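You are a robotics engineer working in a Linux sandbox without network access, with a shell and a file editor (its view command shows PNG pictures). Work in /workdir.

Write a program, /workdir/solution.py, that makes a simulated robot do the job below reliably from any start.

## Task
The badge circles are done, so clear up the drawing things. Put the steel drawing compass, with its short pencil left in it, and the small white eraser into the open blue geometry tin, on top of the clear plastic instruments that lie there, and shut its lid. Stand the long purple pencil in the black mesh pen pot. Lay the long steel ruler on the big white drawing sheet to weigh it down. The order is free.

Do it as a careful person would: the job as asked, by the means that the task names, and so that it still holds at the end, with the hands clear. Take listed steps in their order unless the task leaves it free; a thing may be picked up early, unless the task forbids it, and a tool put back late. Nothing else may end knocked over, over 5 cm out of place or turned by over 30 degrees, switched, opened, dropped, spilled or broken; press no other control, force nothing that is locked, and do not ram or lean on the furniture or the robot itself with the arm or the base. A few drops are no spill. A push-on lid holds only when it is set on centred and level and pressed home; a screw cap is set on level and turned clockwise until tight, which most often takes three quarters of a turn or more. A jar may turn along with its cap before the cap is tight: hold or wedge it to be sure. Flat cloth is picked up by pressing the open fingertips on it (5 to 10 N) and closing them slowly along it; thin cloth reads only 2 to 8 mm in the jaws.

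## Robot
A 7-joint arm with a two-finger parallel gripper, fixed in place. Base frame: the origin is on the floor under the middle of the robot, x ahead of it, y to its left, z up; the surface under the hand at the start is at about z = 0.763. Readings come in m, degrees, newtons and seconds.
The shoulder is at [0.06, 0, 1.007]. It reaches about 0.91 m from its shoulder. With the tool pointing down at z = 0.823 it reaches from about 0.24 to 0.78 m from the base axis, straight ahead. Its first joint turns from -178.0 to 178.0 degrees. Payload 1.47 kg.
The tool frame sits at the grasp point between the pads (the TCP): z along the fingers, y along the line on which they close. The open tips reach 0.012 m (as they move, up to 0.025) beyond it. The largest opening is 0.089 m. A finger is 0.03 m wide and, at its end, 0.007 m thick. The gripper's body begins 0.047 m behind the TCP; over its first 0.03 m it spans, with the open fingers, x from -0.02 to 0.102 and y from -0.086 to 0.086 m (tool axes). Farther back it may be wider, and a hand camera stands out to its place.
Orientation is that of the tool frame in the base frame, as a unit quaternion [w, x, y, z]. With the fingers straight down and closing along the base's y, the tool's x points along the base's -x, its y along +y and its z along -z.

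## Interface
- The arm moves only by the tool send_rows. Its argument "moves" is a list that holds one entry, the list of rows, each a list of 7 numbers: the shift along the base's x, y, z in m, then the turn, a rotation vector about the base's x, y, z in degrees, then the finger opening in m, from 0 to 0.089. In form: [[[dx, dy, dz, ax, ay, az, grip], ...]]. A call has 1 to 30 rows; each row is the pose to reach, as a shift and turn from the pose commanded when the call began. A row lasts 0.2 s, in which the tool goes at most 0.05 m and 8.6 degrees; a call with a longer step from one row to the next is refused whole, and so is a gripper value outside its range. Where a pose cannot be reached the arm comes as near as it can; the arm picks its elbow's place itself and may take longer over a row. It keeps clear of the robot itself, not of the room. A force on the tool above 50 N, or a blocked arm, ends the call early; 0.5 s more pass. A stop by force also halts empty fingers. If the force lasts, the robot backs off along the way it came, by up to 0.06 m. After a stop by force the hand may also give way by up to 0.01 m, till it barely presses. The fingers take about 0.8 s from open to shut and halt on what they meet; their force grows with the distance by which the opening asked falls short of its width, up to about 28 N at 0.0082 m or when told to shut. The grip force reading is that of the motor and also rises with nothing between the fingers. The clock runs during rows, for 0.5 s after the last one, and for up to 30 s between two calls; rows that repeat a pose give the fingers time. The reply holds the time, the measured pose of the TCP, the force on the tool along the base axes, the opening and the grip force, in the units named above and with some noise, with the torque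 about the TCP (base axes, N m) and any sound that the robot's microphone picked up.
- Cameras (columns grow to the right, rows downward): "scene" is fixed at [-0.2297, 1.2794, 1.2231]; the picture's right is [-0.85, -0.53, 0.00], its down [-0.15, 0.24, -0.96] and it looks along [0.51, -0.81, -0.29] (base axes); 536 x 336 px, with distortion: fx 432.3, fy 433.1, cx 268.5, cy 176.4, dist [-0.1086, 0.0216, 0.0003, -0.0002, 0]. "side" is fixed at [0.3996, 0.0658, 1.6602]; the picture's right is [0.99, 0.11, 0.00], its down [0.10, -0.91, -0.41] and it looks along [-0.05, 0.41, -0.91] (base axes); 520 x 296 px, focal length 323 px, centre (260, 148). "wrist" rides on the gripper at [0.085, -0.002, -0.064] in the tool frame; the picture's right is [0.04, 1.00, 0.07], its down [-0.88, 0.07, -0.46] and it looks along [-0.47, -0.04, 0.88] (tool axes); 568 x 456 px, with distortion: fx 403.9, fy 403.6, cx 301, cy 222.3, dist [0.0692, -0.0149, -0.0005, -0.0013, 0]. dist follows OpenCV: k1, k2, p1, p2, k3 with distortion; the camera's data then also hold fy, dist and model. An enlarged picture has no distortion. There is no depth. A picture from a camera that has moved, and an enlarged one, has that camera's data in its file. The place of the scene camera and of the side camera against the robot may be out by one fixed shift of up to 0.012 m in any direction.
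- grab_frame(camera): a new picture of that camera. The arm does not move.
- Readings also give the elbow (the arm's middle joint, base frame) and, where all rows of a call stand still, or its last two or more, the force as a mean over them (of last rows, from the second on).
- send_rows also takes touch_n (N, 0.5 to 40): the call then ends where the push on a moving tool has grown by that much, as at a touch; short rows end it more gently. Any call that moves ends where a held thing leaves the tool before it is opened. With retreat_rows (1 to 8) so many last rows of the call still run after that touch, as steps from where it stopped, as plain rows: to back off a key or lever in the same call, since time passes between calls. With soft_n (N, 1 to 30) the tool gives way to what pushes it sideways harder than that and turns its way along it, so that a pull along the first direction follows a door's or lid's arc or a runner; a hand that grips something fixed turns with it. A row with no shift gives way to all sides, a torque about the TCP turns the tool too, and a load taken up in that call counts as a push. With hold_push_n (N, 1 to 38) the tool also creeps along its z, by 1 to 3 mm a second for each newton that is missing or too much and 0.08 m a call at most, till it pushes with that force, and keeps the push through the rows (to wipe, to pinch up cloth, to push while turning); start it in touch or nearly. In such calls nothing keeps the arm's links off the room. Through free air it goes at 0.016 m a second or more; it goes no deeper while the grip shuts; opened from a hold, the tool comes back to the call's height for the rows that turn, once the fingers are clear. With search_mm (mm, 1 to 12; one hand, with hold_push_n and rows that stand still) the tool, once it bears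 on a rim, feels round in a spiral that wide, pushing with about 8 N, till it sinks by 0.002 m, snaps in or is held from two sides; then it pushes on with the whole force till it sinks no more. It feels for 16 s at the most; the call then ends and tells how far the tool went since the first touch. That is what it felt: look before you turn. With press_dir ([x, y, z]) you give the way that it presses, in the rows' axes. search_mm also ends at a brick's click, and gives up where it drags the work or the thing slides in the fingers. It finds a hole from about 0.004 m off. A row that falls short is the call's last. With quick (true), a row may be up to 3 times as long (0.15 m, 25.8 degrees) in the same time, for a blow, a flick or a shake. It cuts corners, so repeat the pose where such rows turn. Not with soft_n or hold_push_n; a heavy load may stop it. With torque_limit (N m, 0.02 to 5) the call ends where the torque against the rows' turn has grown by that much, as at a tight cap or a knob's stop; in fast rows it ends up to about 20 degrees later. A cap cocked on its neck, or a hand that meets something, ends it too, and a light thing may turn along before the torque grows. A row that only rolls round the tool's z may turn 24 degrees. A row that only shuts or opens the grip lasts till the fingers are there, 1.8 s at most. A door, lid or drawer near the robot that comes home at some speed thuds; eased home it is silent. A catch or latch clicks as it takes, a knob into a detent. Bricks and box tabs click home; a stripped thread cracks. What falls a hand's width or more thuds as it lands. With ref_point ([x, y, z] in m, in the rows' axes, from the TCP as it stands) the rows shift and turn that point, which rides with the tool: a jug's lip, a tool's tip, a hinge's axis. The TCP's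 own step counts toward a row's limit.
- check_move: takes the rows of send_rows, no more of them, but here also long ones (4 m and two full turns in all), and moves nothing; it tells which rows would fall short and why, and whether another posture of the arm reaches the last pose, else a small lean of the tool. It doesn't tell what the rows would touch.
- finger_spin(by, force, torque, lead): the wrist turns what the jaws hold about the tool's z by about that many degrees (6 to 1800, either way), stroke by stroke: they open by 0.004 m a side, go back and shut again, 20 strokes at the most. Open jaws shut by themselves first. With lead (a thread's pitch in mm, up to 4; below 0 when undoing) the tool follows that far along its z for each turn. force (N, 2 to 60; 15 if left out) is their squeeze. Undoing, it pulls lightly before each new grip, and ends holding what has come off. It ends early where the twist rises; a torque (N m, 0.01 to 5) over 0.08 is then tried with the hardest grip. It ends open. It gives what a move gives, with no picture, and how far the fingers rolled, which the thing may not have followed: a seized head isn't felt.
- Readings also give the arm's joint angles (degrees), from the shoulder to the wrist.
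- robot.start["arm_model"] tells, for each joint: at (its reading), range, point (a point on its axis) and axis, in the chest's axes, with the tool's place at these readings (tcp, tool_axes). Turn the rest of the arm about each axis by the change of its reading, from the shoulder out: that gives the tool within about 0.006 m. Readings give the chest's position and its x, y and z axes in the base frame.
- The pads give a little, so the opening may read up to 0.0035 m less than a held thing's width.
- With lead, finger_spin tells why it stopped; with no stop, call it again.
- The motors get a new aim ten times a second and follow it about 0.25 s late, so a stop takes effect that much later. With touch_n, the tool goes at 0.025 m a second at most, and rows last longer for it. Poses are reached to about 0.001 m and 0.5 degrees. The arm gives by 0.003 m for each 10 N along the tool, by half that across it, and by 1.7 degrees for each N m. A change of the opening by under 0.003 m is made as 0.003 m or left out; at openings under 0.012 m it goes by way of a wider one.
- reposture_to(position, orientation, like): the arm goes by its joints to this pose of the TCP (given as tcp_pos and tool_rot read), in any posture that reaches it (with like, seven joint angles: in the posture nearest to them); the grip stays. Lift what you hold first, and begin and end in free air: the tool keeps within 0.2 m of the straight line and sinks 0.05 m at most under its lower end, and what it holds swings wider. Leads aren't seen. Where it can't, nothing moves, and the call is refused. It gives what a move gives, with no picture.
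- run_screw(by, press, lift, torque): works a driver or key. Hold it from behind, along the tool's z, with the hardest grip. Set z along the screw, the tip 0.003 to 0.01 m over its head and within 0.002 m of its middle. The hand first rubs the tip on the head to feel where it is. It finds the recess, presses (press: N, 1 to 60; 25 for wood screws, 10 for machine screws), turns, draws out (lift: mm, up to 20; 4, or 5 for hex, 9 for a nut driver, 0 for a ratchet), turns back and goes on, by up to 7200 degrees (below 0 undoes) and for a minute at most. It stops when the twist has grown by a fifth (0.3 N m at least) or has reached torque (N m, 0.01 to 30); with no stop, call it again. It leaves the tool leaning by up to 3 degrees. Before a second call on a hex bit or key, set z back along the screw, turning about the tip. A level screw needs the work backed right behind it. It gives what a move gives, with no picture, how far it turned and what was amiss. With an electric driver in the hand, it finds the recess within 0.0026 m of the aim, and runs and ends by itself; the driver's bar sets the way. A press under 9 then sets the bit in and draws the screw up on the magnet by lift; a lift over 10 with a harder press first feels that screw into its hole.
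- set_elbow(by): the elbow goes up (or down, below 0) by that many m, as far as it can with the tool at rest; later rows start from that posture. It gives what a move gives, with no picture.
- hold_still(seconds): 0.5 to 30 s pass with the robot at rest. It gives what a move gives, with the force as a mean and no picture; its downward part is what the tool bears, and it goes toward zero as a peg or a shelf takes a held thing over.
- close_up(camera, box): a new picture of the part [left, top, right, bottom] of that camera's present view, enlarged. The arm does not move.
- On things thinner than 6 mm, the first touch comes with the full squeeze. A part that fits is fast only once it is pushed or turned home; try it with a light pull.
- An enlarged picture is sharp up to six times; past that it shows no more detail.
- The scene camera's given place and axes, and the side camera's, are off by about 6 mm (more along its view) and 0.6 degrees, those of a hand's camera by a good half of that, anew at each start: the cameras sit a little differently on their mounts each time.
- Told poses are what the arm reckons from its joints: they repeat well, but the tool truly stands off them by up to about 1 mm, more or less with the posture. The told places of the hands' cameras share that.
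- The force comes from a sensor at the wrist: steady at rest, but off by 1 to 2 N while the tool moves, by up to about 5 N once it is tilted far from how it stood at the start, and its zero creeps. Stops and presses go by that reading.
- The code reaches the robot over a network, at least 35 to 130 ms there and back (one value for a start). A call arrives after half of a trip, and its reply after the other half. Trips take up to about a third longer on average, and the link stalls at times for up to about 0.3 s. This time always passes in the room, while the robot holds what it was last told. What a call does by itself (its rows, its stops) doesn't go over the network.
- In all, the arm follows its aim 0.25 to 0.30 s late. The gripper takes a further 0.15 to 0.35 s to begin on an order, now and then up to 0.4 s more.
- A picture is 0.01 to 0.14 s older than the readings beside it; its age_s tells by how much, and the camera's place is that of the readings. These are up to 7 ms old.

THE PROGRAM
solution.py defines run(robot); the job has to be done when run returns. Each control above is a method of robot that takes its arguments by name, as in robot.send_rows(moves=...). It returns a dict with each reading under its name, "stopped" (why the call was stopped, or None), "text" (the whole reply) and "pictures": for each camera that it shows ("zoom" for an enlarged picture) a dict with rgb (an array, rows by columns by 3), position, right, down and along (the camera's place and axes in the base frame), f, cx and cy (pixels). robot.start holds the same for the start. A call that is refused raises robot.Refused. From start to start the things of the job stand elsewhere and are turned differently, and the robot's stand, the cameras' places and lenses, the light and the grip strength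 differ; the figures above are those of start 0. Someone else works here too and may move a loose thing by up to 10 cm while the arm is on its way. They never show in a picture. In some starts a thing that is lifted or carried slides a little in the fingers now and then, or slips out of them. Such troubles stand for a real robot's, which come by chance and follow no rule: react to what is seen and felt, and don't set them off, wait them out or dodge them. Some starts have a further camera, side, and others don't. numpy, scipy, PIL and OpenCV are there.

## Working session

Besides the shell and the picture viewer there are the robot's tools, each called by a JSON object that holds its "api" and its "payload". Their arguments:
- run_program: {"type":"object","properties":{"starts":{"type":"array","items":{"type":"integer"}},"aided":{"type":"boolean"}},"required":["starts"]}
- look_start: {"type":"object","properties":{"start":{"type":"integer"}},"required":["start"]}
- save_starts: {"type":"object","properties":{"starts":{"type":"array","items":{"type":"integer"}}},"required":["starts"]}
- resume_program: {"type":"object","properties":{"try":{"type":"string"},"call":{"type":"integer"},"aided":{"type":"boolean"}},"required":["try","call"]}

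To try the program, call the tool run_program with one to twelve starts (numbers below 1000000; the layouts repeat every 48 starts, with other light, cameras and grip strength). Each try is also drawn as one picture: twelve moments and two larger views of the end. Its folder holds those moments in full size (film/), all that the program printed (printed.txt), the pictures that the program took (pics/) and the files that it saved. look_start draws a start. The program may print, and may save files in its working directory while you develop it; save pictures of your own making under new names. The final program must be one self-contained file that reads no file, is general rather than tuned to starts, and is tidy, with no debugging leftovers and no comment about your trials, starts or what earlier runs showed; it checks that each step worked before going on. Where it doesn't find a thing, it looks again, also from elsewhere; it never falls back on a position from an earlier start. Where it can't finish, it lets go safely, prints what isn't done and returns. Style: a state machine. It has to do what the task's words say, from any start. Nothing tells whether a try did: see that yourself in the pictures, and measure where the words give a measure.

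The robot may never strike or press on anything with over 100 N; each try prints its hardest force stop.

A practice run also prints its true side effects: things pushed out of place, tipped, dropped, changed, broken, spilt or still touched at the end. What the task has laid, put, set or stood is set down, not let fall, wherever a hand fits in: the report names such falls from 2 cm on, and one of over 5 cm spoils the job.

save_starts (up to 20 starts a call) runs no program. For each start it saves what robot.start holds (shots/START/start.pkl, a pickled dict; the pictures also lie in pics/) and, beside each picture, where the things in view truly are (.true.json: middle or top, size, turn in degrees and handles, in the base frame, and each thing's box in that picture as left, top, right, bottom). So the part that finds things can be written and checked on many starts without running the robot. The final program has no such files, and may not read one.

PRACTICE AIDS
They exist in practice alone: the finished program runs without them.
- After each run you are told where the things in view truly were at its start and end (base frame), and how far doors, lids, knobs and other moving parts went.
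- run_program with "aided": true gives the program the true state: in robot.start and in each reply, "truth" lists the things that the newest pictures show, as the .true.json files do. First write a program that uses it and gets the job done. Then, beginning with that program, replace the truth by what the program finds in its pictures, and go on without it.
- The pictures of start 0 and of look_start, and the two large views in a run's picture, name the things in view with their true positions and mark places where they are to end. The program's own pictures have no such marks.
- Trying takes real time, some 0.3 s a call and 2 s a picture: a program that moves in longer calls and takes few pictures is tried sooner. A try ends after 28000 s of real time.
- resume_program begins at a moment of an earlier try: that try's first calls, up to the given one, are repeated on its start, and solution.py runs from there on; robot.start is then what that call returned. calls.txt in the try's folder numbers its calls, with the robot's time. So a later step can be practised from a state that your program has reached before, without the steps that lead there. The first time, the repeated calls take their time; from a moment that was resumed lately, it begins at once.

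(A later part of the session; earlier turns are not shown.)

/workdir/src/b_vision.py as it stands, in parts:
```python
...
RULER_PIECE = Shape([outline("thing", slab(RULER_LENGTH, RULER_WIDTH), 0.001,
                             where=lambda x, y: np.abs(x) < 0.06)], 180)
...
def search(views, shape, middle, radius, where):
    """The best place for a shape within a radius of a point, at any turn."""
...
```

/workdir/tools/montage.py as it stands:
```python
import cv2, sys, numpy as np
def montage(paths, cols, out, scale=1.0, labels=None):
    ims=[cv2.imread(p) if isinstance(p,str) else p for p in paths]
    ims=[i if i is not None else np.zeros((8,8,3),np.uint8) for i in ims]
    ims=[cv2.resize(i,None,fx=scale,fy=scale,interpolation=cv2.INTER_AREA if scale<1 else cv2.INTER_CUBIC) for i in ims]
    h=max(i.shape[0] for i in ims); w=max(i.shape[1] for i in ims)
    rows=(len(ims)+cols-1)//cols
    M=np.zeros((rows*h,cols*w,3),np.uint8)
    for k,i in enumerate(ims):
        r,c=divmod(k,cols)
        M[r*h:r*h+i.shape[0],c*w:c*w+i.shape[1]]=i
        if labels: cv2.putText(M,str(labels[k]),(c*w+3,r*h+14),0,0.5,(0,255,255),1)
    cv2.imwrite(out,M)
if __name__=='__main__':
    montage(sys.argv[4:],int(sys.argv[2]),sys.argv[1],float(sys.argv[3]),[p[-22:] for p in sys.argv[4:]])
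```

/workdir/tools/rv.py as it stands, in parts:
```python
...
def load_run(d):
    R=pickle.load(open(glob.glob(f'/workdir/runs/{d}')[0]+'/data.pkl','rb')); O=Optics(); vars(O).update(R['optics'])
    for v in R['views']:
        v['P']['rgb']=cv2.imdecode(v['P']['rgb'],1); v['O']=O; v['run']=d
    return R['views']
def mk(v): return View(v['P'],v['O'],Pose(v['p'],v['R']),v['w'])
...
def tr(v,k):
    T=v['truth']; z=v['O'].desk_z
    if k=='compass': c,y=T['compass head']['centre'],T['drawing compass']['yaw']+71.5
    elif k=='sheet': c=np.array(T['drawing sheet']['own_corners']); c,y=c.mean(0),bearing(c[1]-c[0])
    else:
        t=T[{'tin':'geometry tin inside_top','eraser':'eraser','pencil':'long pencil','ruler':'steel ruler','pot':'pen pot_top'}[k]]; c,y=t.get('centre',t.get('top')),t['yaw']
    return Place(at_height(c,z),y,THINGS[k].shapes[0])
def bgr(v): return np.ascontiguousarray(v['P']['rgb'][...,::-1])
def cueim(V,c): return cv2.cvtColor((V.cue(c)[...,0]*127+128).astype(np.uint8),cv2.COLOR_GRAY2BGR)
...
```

{"api": "run_program", "payload": {"starts": [218,224,225,226,227,240,241,242,243,244,245,246], "aided": true}}

```text
start 218: the program ran to its end; ended at 424 s after 237 calls; force stops 0; side effects: none; picture: runs/044_start218/film.png
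truly, at the start (base frame, m): drawing compass middle [0.597, 0.419, 0.756], turned -27.0 degrees; geometry tin inside top [0.479, 0.159, 0.752], turned 143.0 degrees; eraser middle [0.745, 0.262, 0.756], turned 95.0 degrees; geometry tin lid middle [0.446, 0.115, 0.819], turned to 100.0 degrees (shut 0.0, open 115.0); long pencil middle [0.365, 0.339, 0.754], turned 11.0 degrees; pen pot top [0.128, 0.577, 0.754], turned -49.0 degrees; steel ruler middle [0.158, 0.373, 0.751], turned 139.0 degrees; drawing sheet middle [0.438, 0.617, 0.75], its own corners [[0.261, 0.656, 0.75], [0.461, 0.436, 0.75], [0.616, 0.578, 0.75], [0.416, 0.797, 0.75]], 100% lying open; pen pot middle [0.128, 0.577, 0.799], turned -49.0 degrees; paper offcut middle [0.208, 0.787, 0.75], its own corners [[0.169, 0.789, 0.75], [0.239, 0.762, 0.75], [0.248, 0.785, 0.75], [0.178, 0.812, 0.75]], 100% lying open
truly, at the end (base frame, m): drawing compass middle [0.464, 0.168, 0.759], turned -110.0 degrees; geometry tin inside top [0.48, 0.159, 0.752], turned 143.0 degrees; eraser middle [0.531, 0.124, 0.76], turned 53.0 degrees; geometry tin lid middle [0.482, 0.161, 0.773], turned to -0.0 degrees (shut 0.0, open 115.0); long pencil middle [0.117, 0.581, 0.821], turned -22.0 degrees; pen pot top [0.128, 0.577, 0.754], turned -49.0 degrees; steel ruler middle [0.45, 0.621, 0.751], turned 105.0 degrees; drawing sheet middle [0.439, 0.617, 0.75], its own corners [[0.261, 0.656, 0.75], [0.461, 0.437, 0.75], [0.616, 0.578, 0.75], [0.416, 0.797, 0.75]], 100% lying open; pen pot middle [0.128, 0.577, 0.799], turned -49.0 degrees
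truly, parts that move: geometry tin lid turns from 0 (shut) to 115 (open) degrees: 100 at the start, -0 to 109.5 on the way, -0 at the end; right table drawer slides from 0 (shut) to 300 (open) mm: 0 at the start, 0 to 0 on the way, 0 at the end; compass head turns from 0 (shut) to 48 (open) degrees: 11.8 at the start, 11.8 to 11.8 on the way, 11.8 at the end; compass needle leg turns from 6 (shut) to 90 (open) degrees: 23.6 at the start, 23.6 to 23.6 on the way, 23.6 at the end; compass clamp nut turns from 0 (shut) to 180 (open) degrees: 0 at the start, 0 to 0 on the way, 0 at the end; left table drawer slides from 0 (shut) to 300 (open) mm: 0 at the start, 0 to 0 on the way, 0 at the end; glue stick knob turns from 0 (shut) to 180 (open) degrees: -0 at the start, -0 to -0 on the way, -0 at the end; stapler arm turns from 0 (shut) to 6 (open) degrees: -0 at the start, -0 to -0 on the way, -0 at the end

start 224: the program ran to its end; ended at 419 s after 221 calls; force stops 0; side effects: none; picture: runs/044_start224/film.png
truly, at the start (base frame, m): drawing compass middle [0.579, 0.464, 0.755], turned -55.0 degrees; geometry tin inside top [0.544, 0.26, 0.752], turned 127.0 degrees; eraser middle [0.727, 0.248, 0.756], turned -81.0 degrees; geometry tin lid middle [0.499, 0.226, 0.819], turned to 102.5 degrees (shut 0.0, open 115.0); long pencil middle [0.303, 0.444, 0.754], turned 63.0 degrees; pen pot top [0.208, 0.571, 0.754], turned 56.0 degrees; steel ruler middle [0.414, 0.324, 0.75], turned 63.0 degrees; drawing sheet middle [0.419, 0.658, 0.75], its own corners [[0.24, 0.685, 0.75], [0.454, 0.479, 0.75], [0.599, 0.631, 0.75], [0.385, 0.836, 0.75]], 100% lying open; protractor middle [0.568, 0.229, 0.753], turned 129.0 degrees; geometry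 tin middle [0.544, 0.26, 0.761], turned 127.0 degrees; set square middle [0.512, 0.303, 0.753], turned 127.0 degrees
truly, at the end (base frame, m): drawing compass middle [0.533, 0.273, 0.759], turned -124.0 degrees; geometry tin inside top [0.545, 0.261, 0.752], turned 127.0 degrees; eraser middle [0.585, 0.212, 0.759], turned -142.0 degrees; geometry tin lid middle [0.548, 0.263, 0.773], turned to -0.0 degrees (shut 0.0, open 115.0); long pencil middle [0.198, 0.578, 0.821], turned -34.0 degrees; pen pot top [0.208, 0.571, 0.754], turned 56.0 degrees; steel ruler middle [0.431, 0.664, 0.751], turned 110.0 degrees; drawing sheet middle [0.417, 0.657, 0.75], its own corners [[0.238, 0.689, 0.75], [0.447, 0.478, 0.75], [0.596, 0.625, 0.75], [0.388, 0.837, 0.75]], 100% lying open; pen pot middle [0.208, 0.571, 0.799], turned 56.0 degrees
truly, parts that move: geometry tin lid turns from 0 (shut) to 115 (open) degrees: 102.5 at the start, -0 to 110.3 on the way, -0 at the end; right table drawer slides from 0 (shut) to 300 (open) mm: 0 at the start, 0 to 0 on the way, 0 at the end; compass head turns from 0 (shut) to 48 (open) degrees: 11.8 at the start, 11.8 to 11.8 on the way, 11.8 at the end; compass needle leg turns from 6 (shut) to 90 (open) degrees: 23.6 at the start, 23.6 to 23.6 on the way, 23.6 at the end; compass clamp nut turns from 0 (shut) to 180 (open) degrees: 0 at the start, 0 to 0 on the way, 0 at the end; left table drawer slides from 0 (shut) to 300 (open) mm: 0 at the start, 0 to 0 on the way, 0 at the end

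start 225: the program ran to its end; ended at 434 s after 251 calls; force stops 0; side effects: none; picture: runs/044_start225/film.png
truly, at the start (base frame, m): drawing compass middle [0.495, 0.477, 0.77], turned -47.0 degrees; geometry tin inside top [0.479, 0.155, 0.767], turned 170.0 degrees; eraser middle [0.7, 0.332, 0.771], turned 11.0 degrees; geometry tin lid middle [0.469, 0.101, 0.834], turned to 100.0 degrees (shut 0.0, open 115.0); long pencil middle [0.331, 0.369, 0.768], turned -73.0 degrees; pen pot top [0.146, 0.579, 0.769], turned 52.0 degrees; steel ruler middle [0.198, 0.303, 0.765], turned -45.0 degrees; drawing sheet middle [0.315, 0.655, 0.765], its own corners [[0.135, 0.677, 0.765], [0.354, 0.477, 0.765], [0.496, 0.632, 0.765], [0.276, 0.832, 0.765]], 100% lying open; set square middle [0.427, 0.164, 0.768], turned 170.0 degrees; geometry tin middle [0.479, 0.155, 0.776], turned 170.0 degrees; protractor middle [0.518, 0.148, 0.768], turned 172.0 degrees; compass head middle [0.455, 0.473, 0.77], turned to 11.8 degrees (shut 0.0, open 48.0); short pencil middle [0.513, 0.476, 0.77], turned 29.0 degrees; compass clamp nut middle [0.531, 0.477, 0.771], turned to 0.0 degrees (shut 0.0, open 180.0); compass needle leg middle [0.486, 0.497, 0.768], turned to 23.6 degrees (shut 6.0, open 90.0); large paper disc middle [0.73, 0.213, 0.765], its own corners [[0.691, 0.21, 0.765], [0.733, 0.174, 0.765], [0.77, 0.216, 0.765], [0.728, 0.253, 0.765]], 100% lying open
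truly, at the end (base frame, m): drawing compass middle [0.463, 0.156, 0.774], turned -83.0 degrees; geometry tin inside top [0.479, 0.155, 0.767], turned 170.0 degrees; eraser middle [0.542, 0.145, 0.774], turned 80.0 degrees; geometry tin lid middle [0.48, 0.158, 0.788], turned to -0.0 degrees (shut 0.0, open 115.0); long pencil middle [0.134, 0.588, 0.839], turned 151.0 degrees; pen pot top [0.146, 0.579, 0.769], turned 52.0 degrees; steel ruler middle [0.319, 0.668, 0.766], turned -17.0 degrees; drawing sheet middle [0.315, 0.655, 0.765], its own corners [[0.135, 0.68, 0.765], [0.353, 0.477, 0.765], [0.496, 0.631, 0.765], [0.278, 0.833, 0.765]], 100% lying open; pen pot middle [0.146, 0.579, 0.814], turned 52.0 degrees
truly, parts that move: geometry tin lid turns from 0 (shut) to 115 (open) degrees: 100 at the start, -0 to 109.8 on the way, -0 at the end; compass head turns from 0 (shut) to 48 (open) degrees: 11.8 at the start, 11.8 to 11.8 on the way, 11.8 at the end; compass clamp nut turns from 0 (shut) to 180 (open) degrees: 0 at the start, 0 to 0 on the way, 0 at the end; compass needle leg turns from 6 (shut) to 90 (open) degrees: 23.6 at the start, 23.6 to 23.6 on the way, 23.6 at the end; right table drawer slides from 0 (shut) to 300 (open) mm: 0 at the start, 0 to 0 on the way, 0 at the end; glue stick knob turns from 0 (shut) to 180 (open) degrees: -0 at the start, -0 to -0 on the way, -0 at the end; stapler arm turns from 0 (shut) to 6 (open) degrees: -0 at the start, -0 to -0 on the way, -0 at the end; left table drawer slides from 0 (shut) to 300 (open) mm: 0 at the start, 0 to 0 on the way, 0 at the end

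start 226: the program ran to its end; ended at 464 s after 256 calls; force stops 0; side effects: none; picture: runs/044_start226/film.png
truly, at the start (base frame, m): drawing compass middle [0.611, 0.429, 0.76], turned -52.0 degrees; geometry tin inside top [0.507, 0.151, 0.757], turned 131.0 degrees; eraser middle [0.778, 0.255, 0.761], turned 144.0 degrees; geometry tin lid middle [0.46, 0.111, 0.823], turned to 107.3 degrees (shut 0.0, open 115.0); long pencil middle [0.448, 0.326, 0.759], turned -165.0 degrees; pen pot top [0.19, 0.459, 0.759], turned 92.0 degrees; steel ruler middle [0.314, 0.274, 0.755], turned -48.0 degrees; drawing sheet middle [0.482, 0.618, 0.755], its own corners [[0.307, 0.67, 0.755], [0.491, 0.436, 0.755], [0.656, 0.566, 0.755], [0.473, 0.8, 0.755]], 100% lying open; pen pot middle [0.19, 0.459, 0.804], turned 92.0 degrees; set square middle [0.472, 0.191, 0.758], turned 131.0 degrees; compass head middle [0.571, 0.428, 0.761], turned to 11.8 degrees (shut 0.0, open 48.0); left table drawer middle [0.347, 0.496, 0.66], slid to 0.0 (shut 0.0, open 0.3); geometry tin middle [0.507, 0.151, 0.766], turned 131.0 degrees; compass needle leg middle [0.605, 0.449, 0.759], turned to 23.6 degrees (shut 6.0, open 90.0)
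truly, at the end (base frame, m): drawing compass middle [0.498, 0.165, 0.764], turned -123.0 degrees; geometry tin inside top [0.511, 0.153, 0.757], turned 128.0 degrees; eraser middle [0.552, 0.105, 0.764], turned 39.0 degrees; geometry tin lid middle [0.514, 0.155, 0.778], turned to -0.0 degrees (shut 0.0, open 115.0); long pencil middle [0.169, 0.472, 0.836], turned 144.0 degrees; pen pot top [0.19, 0.459, 0.759], turned 92.0 degrees; steel ruler middle [0.492, 0.619, 0.756], turned -78.0 degrees; drawing sheet middle [0.483, 0.618, 0.755], its own corners [[0.309, 0.669, 0.755], [0.494, 0.437, 0.755], [0.658, 0.567, 0.755], [0.473, 0.8, 0.755]], 100% lying open; pen pot middle [0.19, 0.459, 0.804], turned 92.0 degrees
truly, parts that move: geometry tin lid turns from 0 (shut) to 115 (open) degrees: 107.3 at the start, -0 to 107.4 on the way, -0 at the end; compass head turns from 0 (shut) to 48 (open) degrees: 11.8 at the start, 11.8 to 11.8 on the way, 11.8 at the end; left table drawer slides from 0 (shut) to 300 (open) mm: 0 at the start, 0 to 0 on the way, 0 at the end; compass needle leg turns from 6 (shut) to 90 (open) degrees: 23.6 at the start, 23.6 to 23.6 on the way, 23.6 at the end; compass clamp nut turns from 0 (shut) to 180 (open) degrees: 0 at the start, 0 to 0 on the way, 0 at the end; glue stick knob turns from 0 (shut) to 180 (open) degrees: -0 at the start, -0 to -0 on the way, -0 at the end; right table drawer slides from 0 (shut) to 300 (open) mm: 0 at the start, 0 to 0 on the way, 0 at the end
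[206 pick_ruler] ruler: the arm was stopped in row 12: the held thing left the tool; the commanded pose is now the measured one

start 227: the program ran to its end; ended at 435 s after 245 calls; force stops 0; side effects: none; picture: runs/044_start227/film.png
truly, at the start (base frame, m): drawing compass middle [0.524, 0.461, 0.756], turned -48.0 degrees; geometry tin inside top [0.518, 0.247, 0.753], turned 158.0 degrees; eraser middle [0.623, 0.366, 0.757], turned 37.0 degrees; geometry tin lid middle [0.501, 0.204, 0.821], turned to 90.6 degrees (shut 0.0, open 115.0); long pencil middle [0.336, 0.36, 0.754], turned 59.0 degrees; pen pot top [0.272, 0.497, 0.755], turned -85.0 degrees; steel ruler middle [0.266, 0.268, 0.751], turned -39.0 degrees; drawing sheet middle [0.352, 0.645, 0.751], its own corners [[0.17, 0.66, 0.751], [0.398, 0.469, 0.751], [0.533, 0.63, 0.751], [0.306, 0.821, 0.751]], 100% lying open; geometry tin middle [0.518, 0.247, 0.762], turned 158.0 degrees; protractor middle [0.554, 0.233, 0.754], turned 160.0 degrees; set square middle [0.469, 0.267, 0.754], turned 158.0 degrees
truly, at the end (base frame, m): drawing compass middle [0.501, 0.253, 0.76], turned -93.0 degrees; geometry tin inside top [0.519, 0.248, 0.753], turned 158.0 degrees; eraser middle [0.579, 0.227, 0.76], turned 68.0 degrees; geometry tin lid middle [0.52, 0.251, 0.774], turned to -0.0 degrees (shut 0.0, open 115.0); long pencil middle [0.265, 0.507, 0.822], turned -45.0 degrees; pen pot top [0.272, 0.497, 0.755], turned -85.0 degrees; steel ruler middle [0.356, 0.658, 0.752], turned -14.0 degrees; drawing sheet middle [0.351, 0.644, 0.751], its own corners [[0.17, 0.662, 0.755], [0.395, 0.468, 0.751], [0.532, 0.626, 0.751], [0.307, 0.821, 0.751]], 100%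 lying open; pen pot middle [0.272, 0.497, 0.8], turned -85.0 degrees
truly, parts that move: geometry tin lid turns from 0 (shut) to 115 (open) degrees: 90.6 at the start, -0 to 109.9 on the way, -0 at the end; compass head turns from 0 (shut) to 48 (open) degrees: 11.8 at the start, 11.8 to 11.8 on the way, 11.8 at the end; compass needle leg turns from 6 (shut) to 90 (open) degrees: 23.6 at the start, 23.6 to 23.6 on the way, 23.6 at the end; compass clamp nut turns from 0 (shut) to 180 (open) degrees: 0 at the start, 0 to 0 on the way, 0 at the end; glue stick knob turns from 0 (shut) to 180 (open) degrees: -0 at the start, -0 to -0 on the way, -0 at the end

start 240: the program ran to its end; ended at 448 s after 245 calls; force stops 0; side effects: none; picture: runs/044_start240/film.png
truly, at the start (base frame, m): drawing compass middle [0.536, 0.48, 0.767], turned -65.0 degrees; geometry tin inside top [0.493, 0.249, 0.763], turned 129.0 degrees; eraser middle [0.607, 0.299, 0.767], turned 153.0 degrees; geometry tin lid middle [0.448, 0.212, 0.83], turned to 104.3 degrees (shut 0.0, open 115.0); long pencil middle [0.309, 0.416, 0.765], turned 167.0 degrees; pen pot top [0.127, 0.443, 0.765], turned -159.0 degrees; steel ruler middle [0.33, 0.252, 0.762], turned 132.0 degrees; drawing sheet middle [0.394, 0.663, 0.762], its own corners [[0.216, 0.699, 0.762], [0.42, 0.483, 0.762], [0.573, 0.627, 0.762], [0.369, 0.843, 0.762]], 100% lying open; protractor middle [0.518, 0.219, 0.764], turned 131.0 degrees; geometry tin middle [0.493, 0.249, 0.772], turned 129.0 degrees; set square middle [0.46, 0.29, 0.764], turned 129.0 degrees
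truly, at the end (base frame, m): drawing compass middle [0.482, 0.261, 0.77], turned -122.0 degrees; geometry tin inside top [0.494, 0.249, 0.763], turned 129.0 degrees; eraser middle [0.537, 0.202, 0.771], turned -140.0 degrees; geometry tin lid middle [0.497, 0.251, 0.784], turned to -0.0 degrees (shut 0.0, open 115.0); long pencil middle [0.115, 0.451, 0.835], turned 155.0 degrees; pen pot top [0.127, 0.443, 0.765], turned -159.0 degrees; steel ruler middle [0.398, 0.674, 0.762], turned 160.0 degrees; drawing sheet middle [0.395, 0.663, 0.762], its own corners [[0.216, 0.699, 0.762], [0.42, 0.483, 0.762], [0.573, 0.627, 0.762], [0.369, 0.843, 0.762]], 100% lying open; pen pot middle [0.127, 0.443, 0.81], turned -159.0 degrees
truly, parts that move: geometry tin lid turns from 0 (shut) to 115 (open) degrees: 104.3 at the start, -0 to 110.5 on the way, -0 at the end; right table drawer slides from 0 (shut) to 300 (open) mm: 0 at the start, 0 to 0 on the way, 0 at the end; compass head turns from 0 (shut) to 48 (open) degrees: 11.8 at the start, 11.8 to 11.8 on the way, 11.8 at the end; compass needle leg turns from 6 (shut) to 90 (open) degrees: 23.6 at the start, 23.6 to 23.6 on the way, 23.6 at the end; compass clamp nut turns from 0 (shut) to 180 (open) degrees: 0 at the start, 0 to 0 on the way, 0 at the end; left table drawer slides from 0 (shut) to 300 (open) mm: 0 at the start, 0 to 0 on the way, 0 at the end

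start 241: the program ran to its end; ended at 432 s after 220 calls; force stops 0; side effects: none; picture: runs/044_start241/film.png
truly, at the start (base frame, m): drawing compass middle [0.522, 0.473, 0.77], turned -47.0 degrees; geometry tin inside top [0.507, 0.229, 0.766], turned 58.0 degrees; eraser middle [0.707, 0.289, 0.771], turned 88.0 degrees; geometry tin lid middle [0.463, 0.257, 0.834], turned to 96.5 degrees (shut 0.0, open 115.0); long pencil middle [0.398, 0.364, 0.768], turned 29.0 degrees; pen pot top [0.249, 0.42, 0.769], turned -51.0 degrees; steel ruler middle [0.236, 0.297, 0.765], turned -46.0 degrees; drawing sheet middle [0.372, 0.648, 0.765], its own corners [[0.193, 0.68, 0.765], [0.401, 0.469, 0.765], [0.551, 0.616, 0.765], [0.342, 0.828, 0.765]], 100% lying open; protractor middle [0.486, 0.196, 0.767], turned 60.0 degrees; geometry tin middle [0.507, 0.229, 0.776], turned 58.0 degrees; set square middle [0.535, 0.274, 0.767], turned 58.0 degrees
truly, at the end (base frame, m): drawing compass middle [0.506, 0.214, 0.773], turned -14.0 degrees; geometry tin inside top [0.508, 0.23, 0.766], turned 58.0 degrees; eraser middle [0.542, 0.286, 0.774], turned -31.0 degrees; geometry tin lid middle [0.51, 0.229, 0.787], turned to -0.0 degrees (shut 0.0, open 115.0); long pencil middle [0.243, 0.431, 0.836], turned -49.0 degrees; pen pot top [0.249, 0.42, 0.769], turned -51.0 degrees; steel ruler middle [0.388, 0.661, 0.778], turned -9.0 degrees; drawing sheet middle [0.37, 0.649, 0.765], its own corners [[0.191, 0.682, 0.765], [0.399, 0.469, 0.765], [0.549, 0.616, 0.765], [0.341, 0.829, 0.765]], 100% lying open; pen pot middle [0.249, 0.42, 0.814], turned -51.0 degrees
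truly, parts that move: geometry tin lid turns from 0 (shut) to 115 (open) degrees: 96.5 at the start, -0 to 110.6 on the way, -0 at the end; right table drawer slides from 0 (shut) to 300 (open) mm: 0 at the start, 0 to 0 on the way, 0 at the end; compass head turns from 0 (shut) to 48 (open) degrees: 11.8 at the start, 11.8 to 11.8 on the way, 11.8 at the end; compass needle leg turns from 6 (shut) to 90 (open) degrees: 23.6 at the start, 23.6 to 23.6 on the way, 23.6 at the end; compass clamp nut turns from 0 (shut) to 180 (open) degrees: 0 at the start, 0 to 0 on the way, 0 at the end; left table drawer slides from 0 (shut) to 300 (open) mm: 0 at the start, 0 to 0 on the way, 0 at the end
[214 lay_ruler] ruler: the arm was stopped in row 11: the held thing left the tool; the commanded pose is now the measured one

start 242: the program ran to its end; ended at 435 s after 250 calls; force stops 0; side effects: none; picture: runs/044_start242/film.png
truly, at the start (base frame, m): drawing compass middle [0.46, 0.502, 0.758], turned -43.0 degrees; geometry tin inside top [0.388, 0.319, 0.754], turned 143.0 degrees; eraser middle [0.671, 0.376, 0.759], turned 77.0 degrees; geometry tin lid middle [0.358, 0.279, 0.823], turned to 93.5 degrees (shut 0.0, open 115.0); long pencil middle [0.256, 0.402, 0.756], turned 54.0 degrees; pen pot top [0.021, 0.466, 0.757], turned -153.0 degrees; steel ruler middle [0.204, 0.302, 0.753], turned -33.0 degrees; drawing sheet middle [0.278, 0.677, 0.753], its own corners [[0.097, 0.694, 0.753], [0.322, 0.5, 0.753], [0.459, 0.659, 0.753], [0.234, 0.853, 0.753]], 100% lying open; protractor middle [0.419, 0.295, 0.755], turned 145.0 degrees; geometry tin middle [0.388, 0.319, 0.764], turned 143.0 degrees; set square middle [0.345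, 0.35, 0.755], turned 143.0 degrees; compass head middle [0.421, 0.495, 0.758], turned to 11.8 degrees (shut 0.0, open 48.0)
truly, at the end (base frame, m): drawing compass middle [0.373, 0.327, 0.761], turned -109.0 degrees; geometry tin inside top [0.388, 0.319, 0.754], turned 143.0 degrees; eraser middle [0.44, 0.283, 0.762], turned 53.0 degrees; geometry tin lid middle [0.39, 0.321, 0.775], turned to -0.0 degrees (shut 0.0, open 115.0); long pencil middle [0.009, 0.469, 0.824], turned -13.0 degrees; pen pot top [0.021, 0.466, 0.757], turned -153.0 degrees; steel ruler middle [0.283, 0.688, 0.753], turned -14.0 degrees; drawing sheet middle [0.28, 0.682, 0.753], its own corners [[0.1, 0.709, 0.753], [0.315, 0.504, 0.753], [0.46, 0.656, 0.753], [0.245, 0.861, 0.753]], 100% lying open; pen pot middle [0.021, 0.466, 0.802], turned -153.0 degrees; compass head middle [0.35, 0.36, 0.761], turned to 11.8 degrees (shut 0.0, open 48.0); set square middle [0.346, 0.351, 0.755], turned 143.0 degrees
truly, parts that move: geometry tin lid turns from 0 (shut) to 115 (open) degrees: 93.5 at the start, -0 to 110.4 on the way, -0 at the end; compass head turns from 0 (shut) to 48 (open) degrees: 11.8 at the start, 11.8 to 11.8 on the way, 11.8 at the end; right table drawer slides from 0 (shut) to 300 (open) mm: 0 at the start, 0 to 0 on the way, 0 at the end; compass needle leg turns from 6 (shut) to 90 (open) degrees: 23.6 at the start, 23.6 to 23.6 on the way, 23.6 at the end; left table drawer slides from 0 (shut) to 300 (open) mm: 0 at the start, 0 to 0 on the way, 0 at the end; compass clamp nut turns from 0 (shut) to 180 (open) degrees: 0 at the start, 0 to 0 on the way, 0 at the end; glue stick knob turns from 0 (shut) to 180 (open) degrees: -0 at the start, -0 to -0 on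 the way, -0 at the end

start 243: the program ran to its end; ended at 423 s after 223 calls; force stops 0; side effects: none; picture: runs/044_start243/film.png
truly, at the start (base frame, m): drawing compass middle [0.496, 0.553, 0.767], turned -41.0 degrees; geometry tin inside top [0.506, 0.307, 0.763], turned 112.0 degrees; eraser middle [0.664, 0.36, 0.767], turned 79.0 degrees; geometry tin lid middle [0.455, 0.286, 0.831], turned to 100.0 degrees (shut 0.0, open 115.0); long pencil middle [0.308, 0.438, 0.765], turned -69.0 degrees; pen pot top [0.045, 0.668, 0.765], turned -71.0 degrees; steel ruler middle [0.224, 0.402, 0.762], turned -36.0 degrees; drawing sheet middle [0.329, 0.737, 0.762], its own corners [[0.148, 0.755, 0.762], [0.373, 0.561, 0.762], [0.51, 0.72, 0.762], [0.285, 0.914, 0.762]], 100% lying open; protractor middle [0.521, 0.271, 0.764], turned 114.0 degrees; geometry tin middle [0.506, 0.307, 0.772], turned 112.0 degrees; set square middle [0.485, 0.356, 0.764], turned 112.0 degrees
truly, at the end (base frame, m): drawing compass middle [0.522, 0.296, 0.77], turned 41.0 degrees; geometry tin inside top [0.507, 0.308, 0.763], turned 112.0 degrees; eraser middle [0.484, 0.367, 0.77], turned 23.0 degrees; geometry tin lid middle [0.51, 0.309, 0.784], turned to -0.0 degrees (shut 0.0, open 115.0); long pencil middle [0.031, 0.671, 0.835], turned 164.0 degrees; pen pot top [0.045, 0.668, 0.765], turned -71.0 degrees; steel ruler middle [0.338, 0.738, 0.762], turned -68.0 degrees; drawing sheet middle [0.329, 0.738, 0.762], its own corners [[0.148, 0.755, 0.762], [0.373, 0.561, 0.762], [0.51, 0.72, 0.762], [0.285, 0.914, 0.762]], 100% lying open; pen pot middle [0.045, 0.668, 0.81], turned -71.0 degrees; left table drawer middle [0.22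, 0.591, 0.667], slid to 0.0 (shut 0.0, open 0.3)
truly, parts that move: geometry tin lid turns from 0 (shut) to 115 (open) degrees: 100 at the start, -0 to 110.1 on the way, -0 at the end; right table drawer slides from 0 (shut) to 300 (open) mm: 0 at the start, 0 to 0 on the way, 0 at the end; compass head turns from 0 (shut) to 48 (open) degrees: 11.8 at the start, 11.8 to 11.8 on the way, 11.8 at the end; compass needle leg turns from 6 (shut) to 90 (open) degrees: 23.6 at the start, 23.6 to 23.6 on the way, 23.6 at the end; compass clamp nut turns from 0 (shut) to 180 (open) degrees: 0 at the start, 0 to 0 on the way, 0 at the end; left table drawer slides from 0 (shut) to 300 (open) mm: 0 at the start, 0 to 0 on the way, 0 at the end

start 244: the program ran to its end; ended at 407 s after 233 calls; force stops 0; side effects: none; picture: runs/044_start244/film.png
truly, at the start (base frame, m): drawing compass middle [0.535, 0.464, 0.769], turned -50.0 degrees; geometry tin inside top [0.484, 0.233, 0.766], turned 149.0 degrees; eraser middle [0.629, 0.321, 0.77], turned -179.0 degrees; geometry tin lid middle [0.452, 0.182, 0.832], turned to 106.7 degrees (shut 0.0, open 115.0); long pencil middle [0.364, 0.344, 0.768], turned 83.0 degrees; pen pot top [0.098, 0.48, 0.768], turned 163.0 degrees; steel ruler middle [0.277, 0.313, 0.764], turned 127.0 degrees; drawing sheet middle [0.365, 0.647, 0.764], its own corners [[0.186, 0.679, 0.764], [0.394, 0.467, 0.764], [0.544, 0.615, 0.764], [0.335, 0.826, 0.764]], 100% lying open; set square middle [0.439, 0.261, 0.767], turned 149.0 degrees; geometry tin middle [0.484, 0.233, 0.775], turned 149.0 degrees; compass head middle [0.495, 0.461, 0.77], turned to 11.8 degrees (shut 0.0, open 48.0); protractor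 middle [0.517, 0.213, 0.767], turned 151.0 degrees; short pencil middle [0.553, 0.462, 0.77], turned 26.0 degrees; compass needle leg middle [0.527, 0.484, 0.768], turned to 23.6 degrees (shut 6.0, open 90.0); compass clamp nut middle [0.571, 0.461, 0.77], turned to 0.0 degrees (shut 0.0, open 180.0); pen pot middle [0.098, 0.48, 0.813], turned 163.0 degrees
truly, at the end (base frame, m): drawing compass middle [0.469, 0.241, 0.773], turned -103.0 degrees; geometry tin inside top [0.484, 0.234, 0.766], turned 149.0 degrees; eraser middle [0.54, 0.203, 0.773], turned -122.0 degrees; geometry tin lid middle [0.486, 0.236, 0.787], turned to -0.0 degrees (shut 0.0, open 115.0); long pencil middle [0.086, 0.482, 0.835], turned -22.0 degrees; pen pot top [0.098, 0.48, 0.768], turned 163.0 degrees; steel ruler middle [0.379, 0.652, 0.765], turned 108.0 degrees; drawing sheet middle [0.364, 0.649, 0.764], its own corners [[0.185, 0.681, 0.764], [0.393, 0.469, 0.764], [0.543, 0.616, 0.764], [0.335, 0.828, 0.764]], 100% lying open; pen pot middle [0.098, 0.48, 0.813], turned 163.0 degrees
truly, parts that move: geometry tin lid turns from 0 (shut) to 115 (open) degrees: 106.7 at the start, -0 to 106.8 on the way, -0 at the end; compass head turns from 0 (shut) to 48 (open) degrees: 11.8 at the start, 11.8 to 11.8 on the way, 11.8 at the end; compass needle leg turns from 6 (shut) to 90 (open) degrees: 23.6 at the start, 23.6 to 23.6 on the way, 23.6 at the end; compass clamp nut turns from 0 (shut) to 180 (open) degrees: 0 at the start, 0 to 0 on the way, 0 at the end

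start 245: the program ran to its end; ended at 411 s after 224 calls; force stops 0; side effects: none; picture: runs/044_start245/film.png
truly, at the start (base frame, m): drawing compass middle [0.627, 0.431, 0.769], turned -68.0 degrees; geometry tin inside top [0.594, 0.186, 0.765], turned 107.0 degrees; eraser middle [0.722, 0.226, 0.769], turned 102.0 degrees; geometry tin lid middle [0.546, 0.172, 0.833], turned to 94.4 degrees (shut 0.0, open 115.0); long pencil middle [0.361, 0.387, 0.767], turned 107.0 degrees; pen pot top [0.283, 0.528, 0.767], turned -92.0 degrees; steel ruler middle [0.31, 0.285, 0.764], turned -48.0 degrees; drawing sheet middle [0.477, 0.627, 0.764], its own corners [[0.303, 0.678, 0.764], [0.487, 0.446, 0.764], [0.652, 0.576, 0.764], [0.467, 0.809, 0.764]], 100% lying open; set square middle [0.578, 0.237, 0.766], turned 107.0 degrees; compass head middle [0.588, 0.441, 0.769], turned to 11.8 degrees (shut 0.0, open 48.0); geometry tin middle [0.594, 0.186, 0.774], turned 107.0 degrees; pen pot middle [0.283, 0.528, 0.812], turned -92.0 degrees; short pencil middle [0.643, 0.423, 0.769], turned 7.0 degrees; compass needle leg middle [0.626, 0.452, 0.767], turned to 23.6 degrees (shut 6.0, open 90.0); protractor middle [0.605, 0.149, 0.766], turned 109.0 degrees; compass clamp nut middle [0.66, 0.417, 0.769], turned to 0.0 degrees (shut 0.0, open 180.0)
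truly, at the end (base frame, m): drawing compass middle [0.61, 0.174, 0.772], turned 36.0 degrees; geometry tin inside top [0.596, 0.187, 0.765], turned 107.0 degrees; eraser middle [0.579, 0.249, 0.772], turned 18.0 degrees; geometry tin lid middle [0.599, 0.188, 0.786], turned to -0.0 degrees (shut 0.0, open 115.0); long pencil middle [0.273, 0.535, 0.835], turned -43.0 degrees; pen pot top [0.283, 0.528, 0.767], turned -92.0 degrees; steel ruler middle [0.49, 0.63, 0.764], turned -77.0 degrees; drawing sheet middle [0.475, 0.627, 0.764], its own corners [[0.3, 0.677, 0.764], [0.488, 0.446, 0.764], [0.651, 0.578, 0.764], [0.463, 0.809, 0.764]], 100% lying open; pen pot middle [0.283, 0.528, 0.812], turned -92.0 degrees
truly, parts that move: geometry tin lid turns from 0 (shut) to 115 (open) degrees: 94.4 at the start, -0 to 109.9 on the way, -0 at the end; compass head turns from 0 (shut) to 48 (open) degrees: 11.8 at the start, 11.8 to 11.8 on the way, 11.8 at the end; compass needle leg turns from 6 (shut) to 90 (open) degrees: 23.6 at the start, 23.6 to 23.6 on the way, 23.6 at the end; compass clamp nut turns from 0 (shut) to 180 (open) degrees: 0 at the start, 0 to 0 on the way, 0 at the end; left table drawer slides from 0 (shut) to 300 (open) mm: 0 at the start, 0 to 0 on the way, 0 at the end

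start 246: the program ran to its end; ended at 417 s after 236 calls; force stops 0; side effects: none; picture: runs/044_start246/film.png
truly, at the start (base frame, m): drawing compass middle [0.492, 0.483, 0.757], turned -25.0 degrees; geometry tin inside top [0.457, 0.272, 0.754], turned 144.0 degrees; eraser middle [0.588, 0.393, 0.758], turned -117.0 degrees; geometry tin lid middle [0.425, 0.228, 0.821], turned to 100.0 degrees (shut 0.0, open 115.0); long pencil middle [0.25, 0.395, 0.755], turned 120.0 degrees; pen pot top [0.06, 0.511, 0.756], turned -38.0 degrees; steel ruler middle [0.203, 0.346, 0.752], turned -42.0 degrees; drawing sheet middle [0.332, 0.667, 0.752], its own corners [[0.151, 0.689, 0.752], [0.371, 0.49, 0.752], [0.512, 0.645, 0.752], [0.293, 0.845, 0.752]], 100% lying open; geometry tin middle [0.457, 0.272, 0.763], turned 144.0 degrees; set square middle [0.415, 0.304, 0.754], turned 144.0 degrees; protractor middle [0.489, 0.249, 0.754], turned 146.0 degrees; compass head middle [0.457, 0.464, 0.757], turned to 11.8 degrees (shut 0.0, open 48.0); short pencil middle [0.509, 0.489, 0.757], turned 50.0 degrees; compass needle leg middle [0.476, 0.498, 0.755], turned to 23.6 degrees (shut 6.0, open 90.0); compass clamp nut middle [0.526, 0.496, 0.757], turned to 0.0 degrees (shut 0.0, open 180.0); large paper disc middle [0.748, 0.226, 0.752], its own corners [[0.708, 0.223, 0.752], [0.751, 0.187, 0.752], [0.787, 0.229, 0.752], [0.745, 0.266, 0.752]], 100% lying open
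truly, at the end (base frame, m): drawing compass middle [0.443, 0.281, 0.76], turned -108.0 degrees; geometry tin inside top [0.458, 0.273, 0.754], turned 144.0 degrees; eraser middle [0.51, 0.237, 0.761], turned -126.0 degrees; geometry tin lid middle [0.46, 0.275, 0.774], turned to -0.0 degrees (shut 0.0, open 115.0); long pencil middle [0.049, 0.516, 0.823], turned -18.0 degrees; pen pot top [0.06, 0.511, 0.756], turned -38.0 degrees; steel ruler middle [0.348, 0.672, 0.752], turned -69.0 degrees; drawing sheet middle [0.333, 0.668, 0.752], its own corners [[0.152, 0.69, 0.752], [0.372, 0.49, 0.753], [0.513, 0.646, 0.752], [0.293, 0.845, 0.752]], 100% lying open; pen pot middle [0.06, 0.511, 0.801], turned -38.0 degrees
truly, parts that move: geometry tin lid turns from 0 (shut) to 115 (open) degrees: 100 at the start, -0 to 110.2 on the way, -0 at the end; compass head turns from 0 (shut) to 48 (open) degrees: 11.8 at the start, 11.8 to 11.8 on the way, 11.8 at the end; compass needle leg turns from 6 (shut) to 90 (open) degrees: 23.6 at the start, 23.6 to 23.6 on the way, 23.6 at the end; compass clamp nut turns from 0 (shut) to 180 (open) degrees: 0 at the start, 0 to 0 on the way, 0 at the end; right table drawer slides from 0 (shut) to 300 (open) mm: 0 at the start, 0 to 0 on the way, 0 at the end; left table drawer slides from 0 (shut) to 300 (open) mm: 0 at the start, 0 to 0 on the way, 0 at the end
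```

```bash
cd /workdir && tail -45 runs/044_start241/log.txt | cut -c1-260; python3 tools/rv.py 044_start241
```

```text
[187 351s]    . send_rows 7 5 [0.2349, 0.2976, 0.8018] w 0.0 f [-0.1, -0.3, 0.0]   q [56, -5, 3, 154, 1, 31, 38]  
[188 354s]    . send_rows 25 3 [0.235, 0.2983, 0.7907] w 0.0 f [0.1, -0.4, 0.5]   q [56, -3, 4, 154, 1, 28, 38] stopped in row 14: the force on the tool changed by as much as was ask 
[189 355s]    . send_rows 1  [0.2354, 0.2992, 0.7904] w 0.0 f [-2.9, -1.3, 10.8]   q [56, -2, 4, 154, 0, 28, 38]  
[190 362s]    . send_rows 30  [0.3257, 0.2039, 0.7902] w 0.0 f [-3.1, 2.2, 10.0]   q [45, -4, -8, 157, -1, 28, 17]  
[191 369s]    . send_rows 30  [0.433, 0.0972, 0.7903] w 0.0 f [-3.6, 1.9, 10.6]   q [33, 4, -18, 146, 2, 30, -8]  
[192 375s]    . send_rows 30  [0.4573, 0.0969, 0.7905] w 0.0 f [-0.6, -3.6, 10.0]   q [26, 7, -12, 142, 2, 30, -50]  
[193 377s]    . send_rows 7  [0.4505, 0.0842, 0.7906] w 0.0 f [0.5, 2.2, 8.0]   q [24, 6, -11, 144, 3, 30, -65]  
[194 379s]    . send_rows 5  [0.4477, 0.0815, 0.826] w 0.0 f [-0.5, -0.3, -0.1]   q [23, 0, -12, 143, 0, 37, -63]  
[194 379s] STATE choose ruler
[194 379s] STATE look_at_sheet ruler
[195 386s]    . send_rows 26  [0.34, 0.5826, 1.1088] w 0.0888 f [-0.3, -0.3, 0.2]   q [57, 12, 9, 89, -2, 51, 1]  
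[196 387s]    . send_rows 2  [0.3403, 0.5823, 1.109] w 0.0888 f [-0.3, -0.4, 0.1]   q [56, 12, 9, 89, -2, 51, 1]  
[197 387s]  seek look_at_sheet sheet at [0.3724 0.6494] yaw 134 err 1.4mm -0d score 0.92 seen 1.00
[197 387s] STATE size_up_ruler ruler
[198 393s]    . send_rows 22  [0.426, 0.1074, 1.0892] w 0.0888 f [-0.2, 0.0, 0.3]   q [27, -41, -8, 142, -9, 51, 7]  
[199 394s]    . send_rows 2  [0.4264, 0.1076, 1.0893] w 0.0888 f [-0.6, -0.1, 0.2]   q [27, -41, -8, 142, -9, 51, 7]  
[200 394s]  seek size_up_ruler ruler at [0.4473 0.0845] yaw 178 err 0.8mm 0d score 0.79 seen 1.00
[201 394s] STATE pick_ruler ruler
[202 399s]    . send_rows 13  [0.3463, 0.0952, 0.8385] w 0.0447 f [-0.3, -0.5, 0.3]   q [30, -23, -18, 164, 5, 36, 11]  
[203 400s]    . send_rows 2  [0.3463, 0.0952, 0.8385] w 0.0447 f [-0.4, -0.6, 0.2]   q [30, -23, -18, 164, 5, 36, 11]  
[204 400s]  confirm ruler at [0.4498 0.0841] yaw 179 err 1.8mm 1d score 0.28 seen 0.41 known off 1
[205 403s]    . send_rows 11  [0.3446, 0.0366, 0.7705] w 0.0447 f [-0.2, -0.2, 0.3]   q [88, -32, -120, 153, 31, 46, -56]  
[206 405s]    . send_rows 9 5 [0.3464, 0.0804, 0.7711] w 0.0447 f [-0.5, -0.4, 0.0]   q [90, -34, -114, 156, 38, 39, -56]  
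[207 407s]    . send_rows 1  [0.3461, 0.0804, 0.7709] w 0.0199 f [-0.2, -0.3, 0.1]   q [90, -34, -114, 156, 38, 38, -56]  
[208 407s] MOVED steel ruler [0.    0.002 0.009] now [0.448, 0.086, 0.774] tcp [0.3463, 0.0819, 0.777] last seen at call 207
[208 408s]    . send_rows 1  [0.3463, 0.0819, 0.777] w 0.0008 f [-0.5, 1.1, 7.6]   q [89, -34, -113, 157, 38, 39, -56]  
[209 409s]    . send_rows 1  [0.3464, 0.0817, 0.777] w 0.0008 f [-0.8, 0.5, 7.7]   q [89, -34, -113, 157, 38, 39, -56]  
[210 412s]    . send_rows 13  [0.3467, 0.0947, 0.8192] w 0.0008 f [-0.3, -0.3, -0.4] [0.05, -0.01, 0.01] in hand [101.  -0.   8.] q [33, -19, -21, 164, 5, 32, 11]  
[210 412s] STATE lay_ruler ruler
[213 419s]    . send_rows 30  [0.3213, 0.6038, 0.8214] w 0.0008 f [-0.2, -0.3, -0.2] [0.01, -0.03, 0.02] in hand [101.  -0.   8.] q [76, 37, -11, 95, 12, 34, 29]  
[214 422s]    . send_rows 11  [0.2746, 0.6794, 0.8209] w 0.0 f [-0.3, -0.3, 0.1] [0.05, -0.05, 0.02] in hand [105.   4.  64.] q [91, 53, -25, 70, 12, 50, 82] stopped in row 11: the held thing left the tool; the commanded pose is 
[214 422s] PRINT ruler: the arm was stopped in row 11: the held thing left the tool; the commanded pose is now the measured one
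[214 422s] STATE recover ruler
[215 423s]    . send_rows 1  [0.2746, 0.6793, 0.8209] w 0.0 f [-0.1, -0.3, -0.1] [0.05, -0.03, 0.01] in hand [105.   4.  64.] q [91, 53, -25, 70, 12, 50, 82]  
[216 424s]    . send_rows 2  [0.275, 0.679, 0.8411] w 0.0 f [-0.4, -0.2, -0.1]   q [91, 51, -25, 70, 11, 52, 82]  
[216 424s] STATE choose ruler
[216 424s] STATE look_at_sheet ruler
[217 429s]    . send_rows 17  [0.3399, 0.5824, 1.109] w 0.0888 f [-0.3, -0.3, 0.3]   q [75, 12, -12, 89, 4, 51, -2]  
[218 430s]    . send_rows 2  [0.3397, 0.5823, 1.1087] w 0.0888 f [-0.4, -0.2, 0.1]   q [75, 12, -12, 89, 4, 51, -2]  
[219 430s]  seek look_at_sheet sheet at [0.3711 0.6501] yaw 134 err 1.6mm -0d score 0.91 seen 1.00
[219 430s] STATE tick_off ruler
[219 430s] STATE choose ruler
[219 430s] STATE withdraw ruler
[220 432s]    . send_rows 1  [0.3397, 0.5823, 1.1087] w 0.0888 f [-0.1, -0.2, 0.3]   q [75, 12, -12, 89, 4, 51, -2]  
[220 432s] END {'ruler', 'eraser', 'compass', 'survey', 'pencil', 'lid'} {'survey': 1, 'compass': 2, 'eraser': 2, 'lid': 2, 'pencil': 2, 'ruler': 3} real 491 cpu 51
[(4, 'survey', None), (7, 'survey', None), (11, 'survey', None), (14, 'survey', None), (18, 'survey', None), (21, 'survey', None), (24, 'survey', None), (27, 'survey', None), (34, 'make_room', 'locate tin'), (37, 'make_room', 'confirm tin'), (43, 'make_room', 'locate tin'), (46, 'look_in_tin', 'locate compass'), (50, 'pick_compass', 'confirm compass'), (60, 'lay_in_tin', 'confirm tin'), (69, 'make_room', 'locate tin'), (74, 'make_room', 'locate tin'), (77, 'look_in_tin', 'locate eraser'), (81, 'pick_eraser', 'confirm eraser'), (91, 'lay_in_tin', 'confirm tin'), (100, 'make_room', 'locate tin'), (105, 'look_at_lid', 'locate tin'), (108, 'shut_lid', 'confirm tin'), (119, 'look_at_lid', 'locate tin'), (124, 'look_in_pot',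 'locate pot'), (127, 'pick_pencil', 'locate pencil'), (131, 'pick_pencil', 'confirm pencil'), (141, 'stand_pencil', None), (150, 'look_in_pot', 'locate pot'), (154, 'look_at_sheet', 'locate sheet'), (157, 'size_up_ruler', 'locate ruler'), (160, 'slide_ruler', None), (163, 'slide_ruler', None), (166, 'slide_ruler', None), (170, 'slide_ruler', None), (174, 'slide_ruler', None), (185, 'slide_ruler', 'confirm ruler'), (197, 'look_at_sheet', 'locate sheet'), (200, 'size_up_ruler', 'locate ruler'), (204, 'pick_ruler', 'confirm ruler'), (219, 'look_at_sheet', 'locate sheet')]
```

View /workdir/runs/044_start241/film.png

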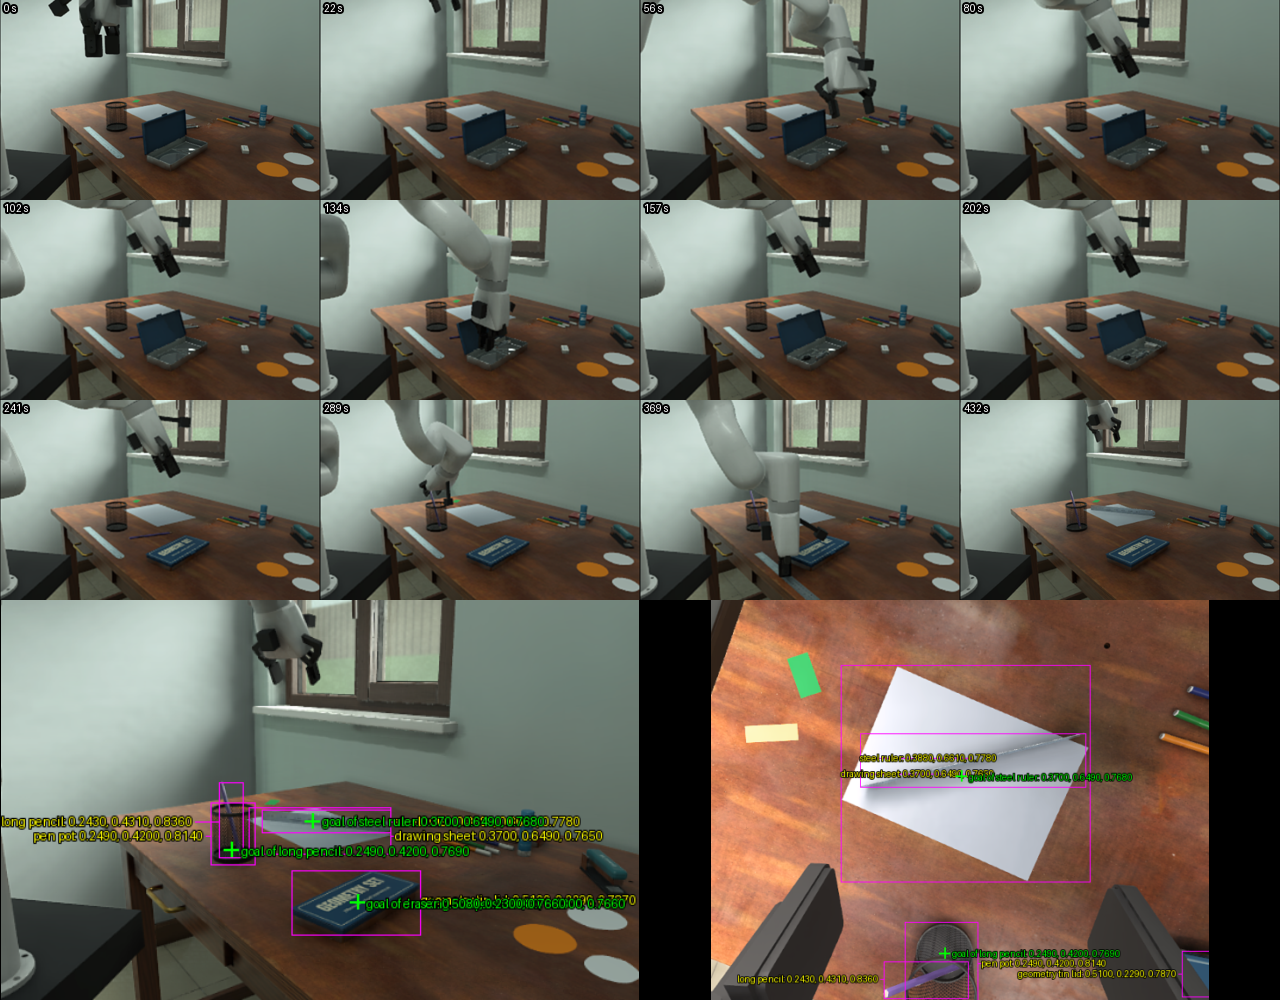

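```bash
cd /workdir && cat > /tmp/t.py <<'E'
import sys; sys.path.insert(0,'/workdir/tools')
from rv import *
V=load_run('044_start241'); v=V[-1]
print(v['truth']['steel ruler'])
W=mk(v); sheet=tr(v,'sheet')
p=search([W],RULER_PIECE,sheet.at,0.06,lambda g:True); print(p.at,p.yaw,p.score)
montage([bgr(v),cueim(W,'thing'),cueim(W,'steel')],3,'/workdir/tmp/m.png',0.9)
E
python3 /tmp/t.py; grep -l 'left the tool' runs/0[234]*/log.txt | while read f; do if ! grep -q 'FAULT drop' $f; then echo $f $(grep -m1 'left the tool' $f | cut -c1-170); fi; done
```

```text
{'name': 'steel ruler', 'centre': [0.388, 0.661, 0.778], 'size': [0.318, 0.026, 0.001], 'yaw': -9.0, 'tilt': 91, 'foot_top_z': [0.765, 0.79], '_n': 219}
[0.298 0.667 0.766] 170.97552016498588 0.5857775475159804
runs/025_start69/log.txt [178 316s] . send_rows 18 [0.3877, 0.5372, 0.8176] w 0.0 f [0.1, 0.1, 0.0] [0.0, 0.02, -0.01] in hand [ 43. -50. 47.] q [44, 38, 20, 93, -27, 47, -23] stopped in row
runs/025_start76/log.txt [219 356s] . send_rows 13 [0.0705, 0.3169, 0.8142] w 0.0 f [0.1, 0.5, 0.0] [-0.08, 0.02, -0.03] in hand [ 73. -15. 52.] q [71, -8, 29, 154, -27, 44, 38] stopped in r
runs/026_start104/log.txt [156 299s] . send_rows 25 [0.4352, 0.1336, 0.8365] w 0.0 f [0.4, 0.5, 0.2] [-0.08, 0.04, 0.0] in hand [64. 39. 75.] q [-23, -4, 40, 145, 18, 35, 11] stopped in row 5:
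runs/027_start113/log.txt [165 306s] . send_rows 23 [0.335, 0.7018, 0.8173] w 0.0 f [0.2, -0.3, -0.3] [0.04, 0.04, -0.01] in hand [72. 22. 48.] q [70, 54, -3, 68, 10, 40, 71] stopped in row 23
runs/041_start206/log.txt [220 397s] . send_rows 20 [0.4932, 0.5189, 0.8172] w 0.0 f [-0.2, -0.2, -0.1] [0.04, -0.02, 0.02] in hand [ 75. -15. 48.] q [45, 45, 10, 78, -19, 51, -33] stopped in
runs/044_start226/log.txt [206 390s] . send_rows 13 [0.278, 0.2089, 0.8057] w 0.0 f [-0.6, 0.9, -0.4] [-0.13, -0.11, -0.04] in hand [ 74. -16. 48.] q [48, -16, 3, 166, -40, 28, 14] stopped in
runs/044_start241/log.txt [214 422s] . send_rows 11 [0.2746, 0.6794, 0.8209] w 0.0 f [-0.3, -0.3, 0.1] [0.05, -0.05, 0.02] in hand [105. 4. 64.] q [91, 53, -25, 70, 12, 50, 82] stopped in r
```

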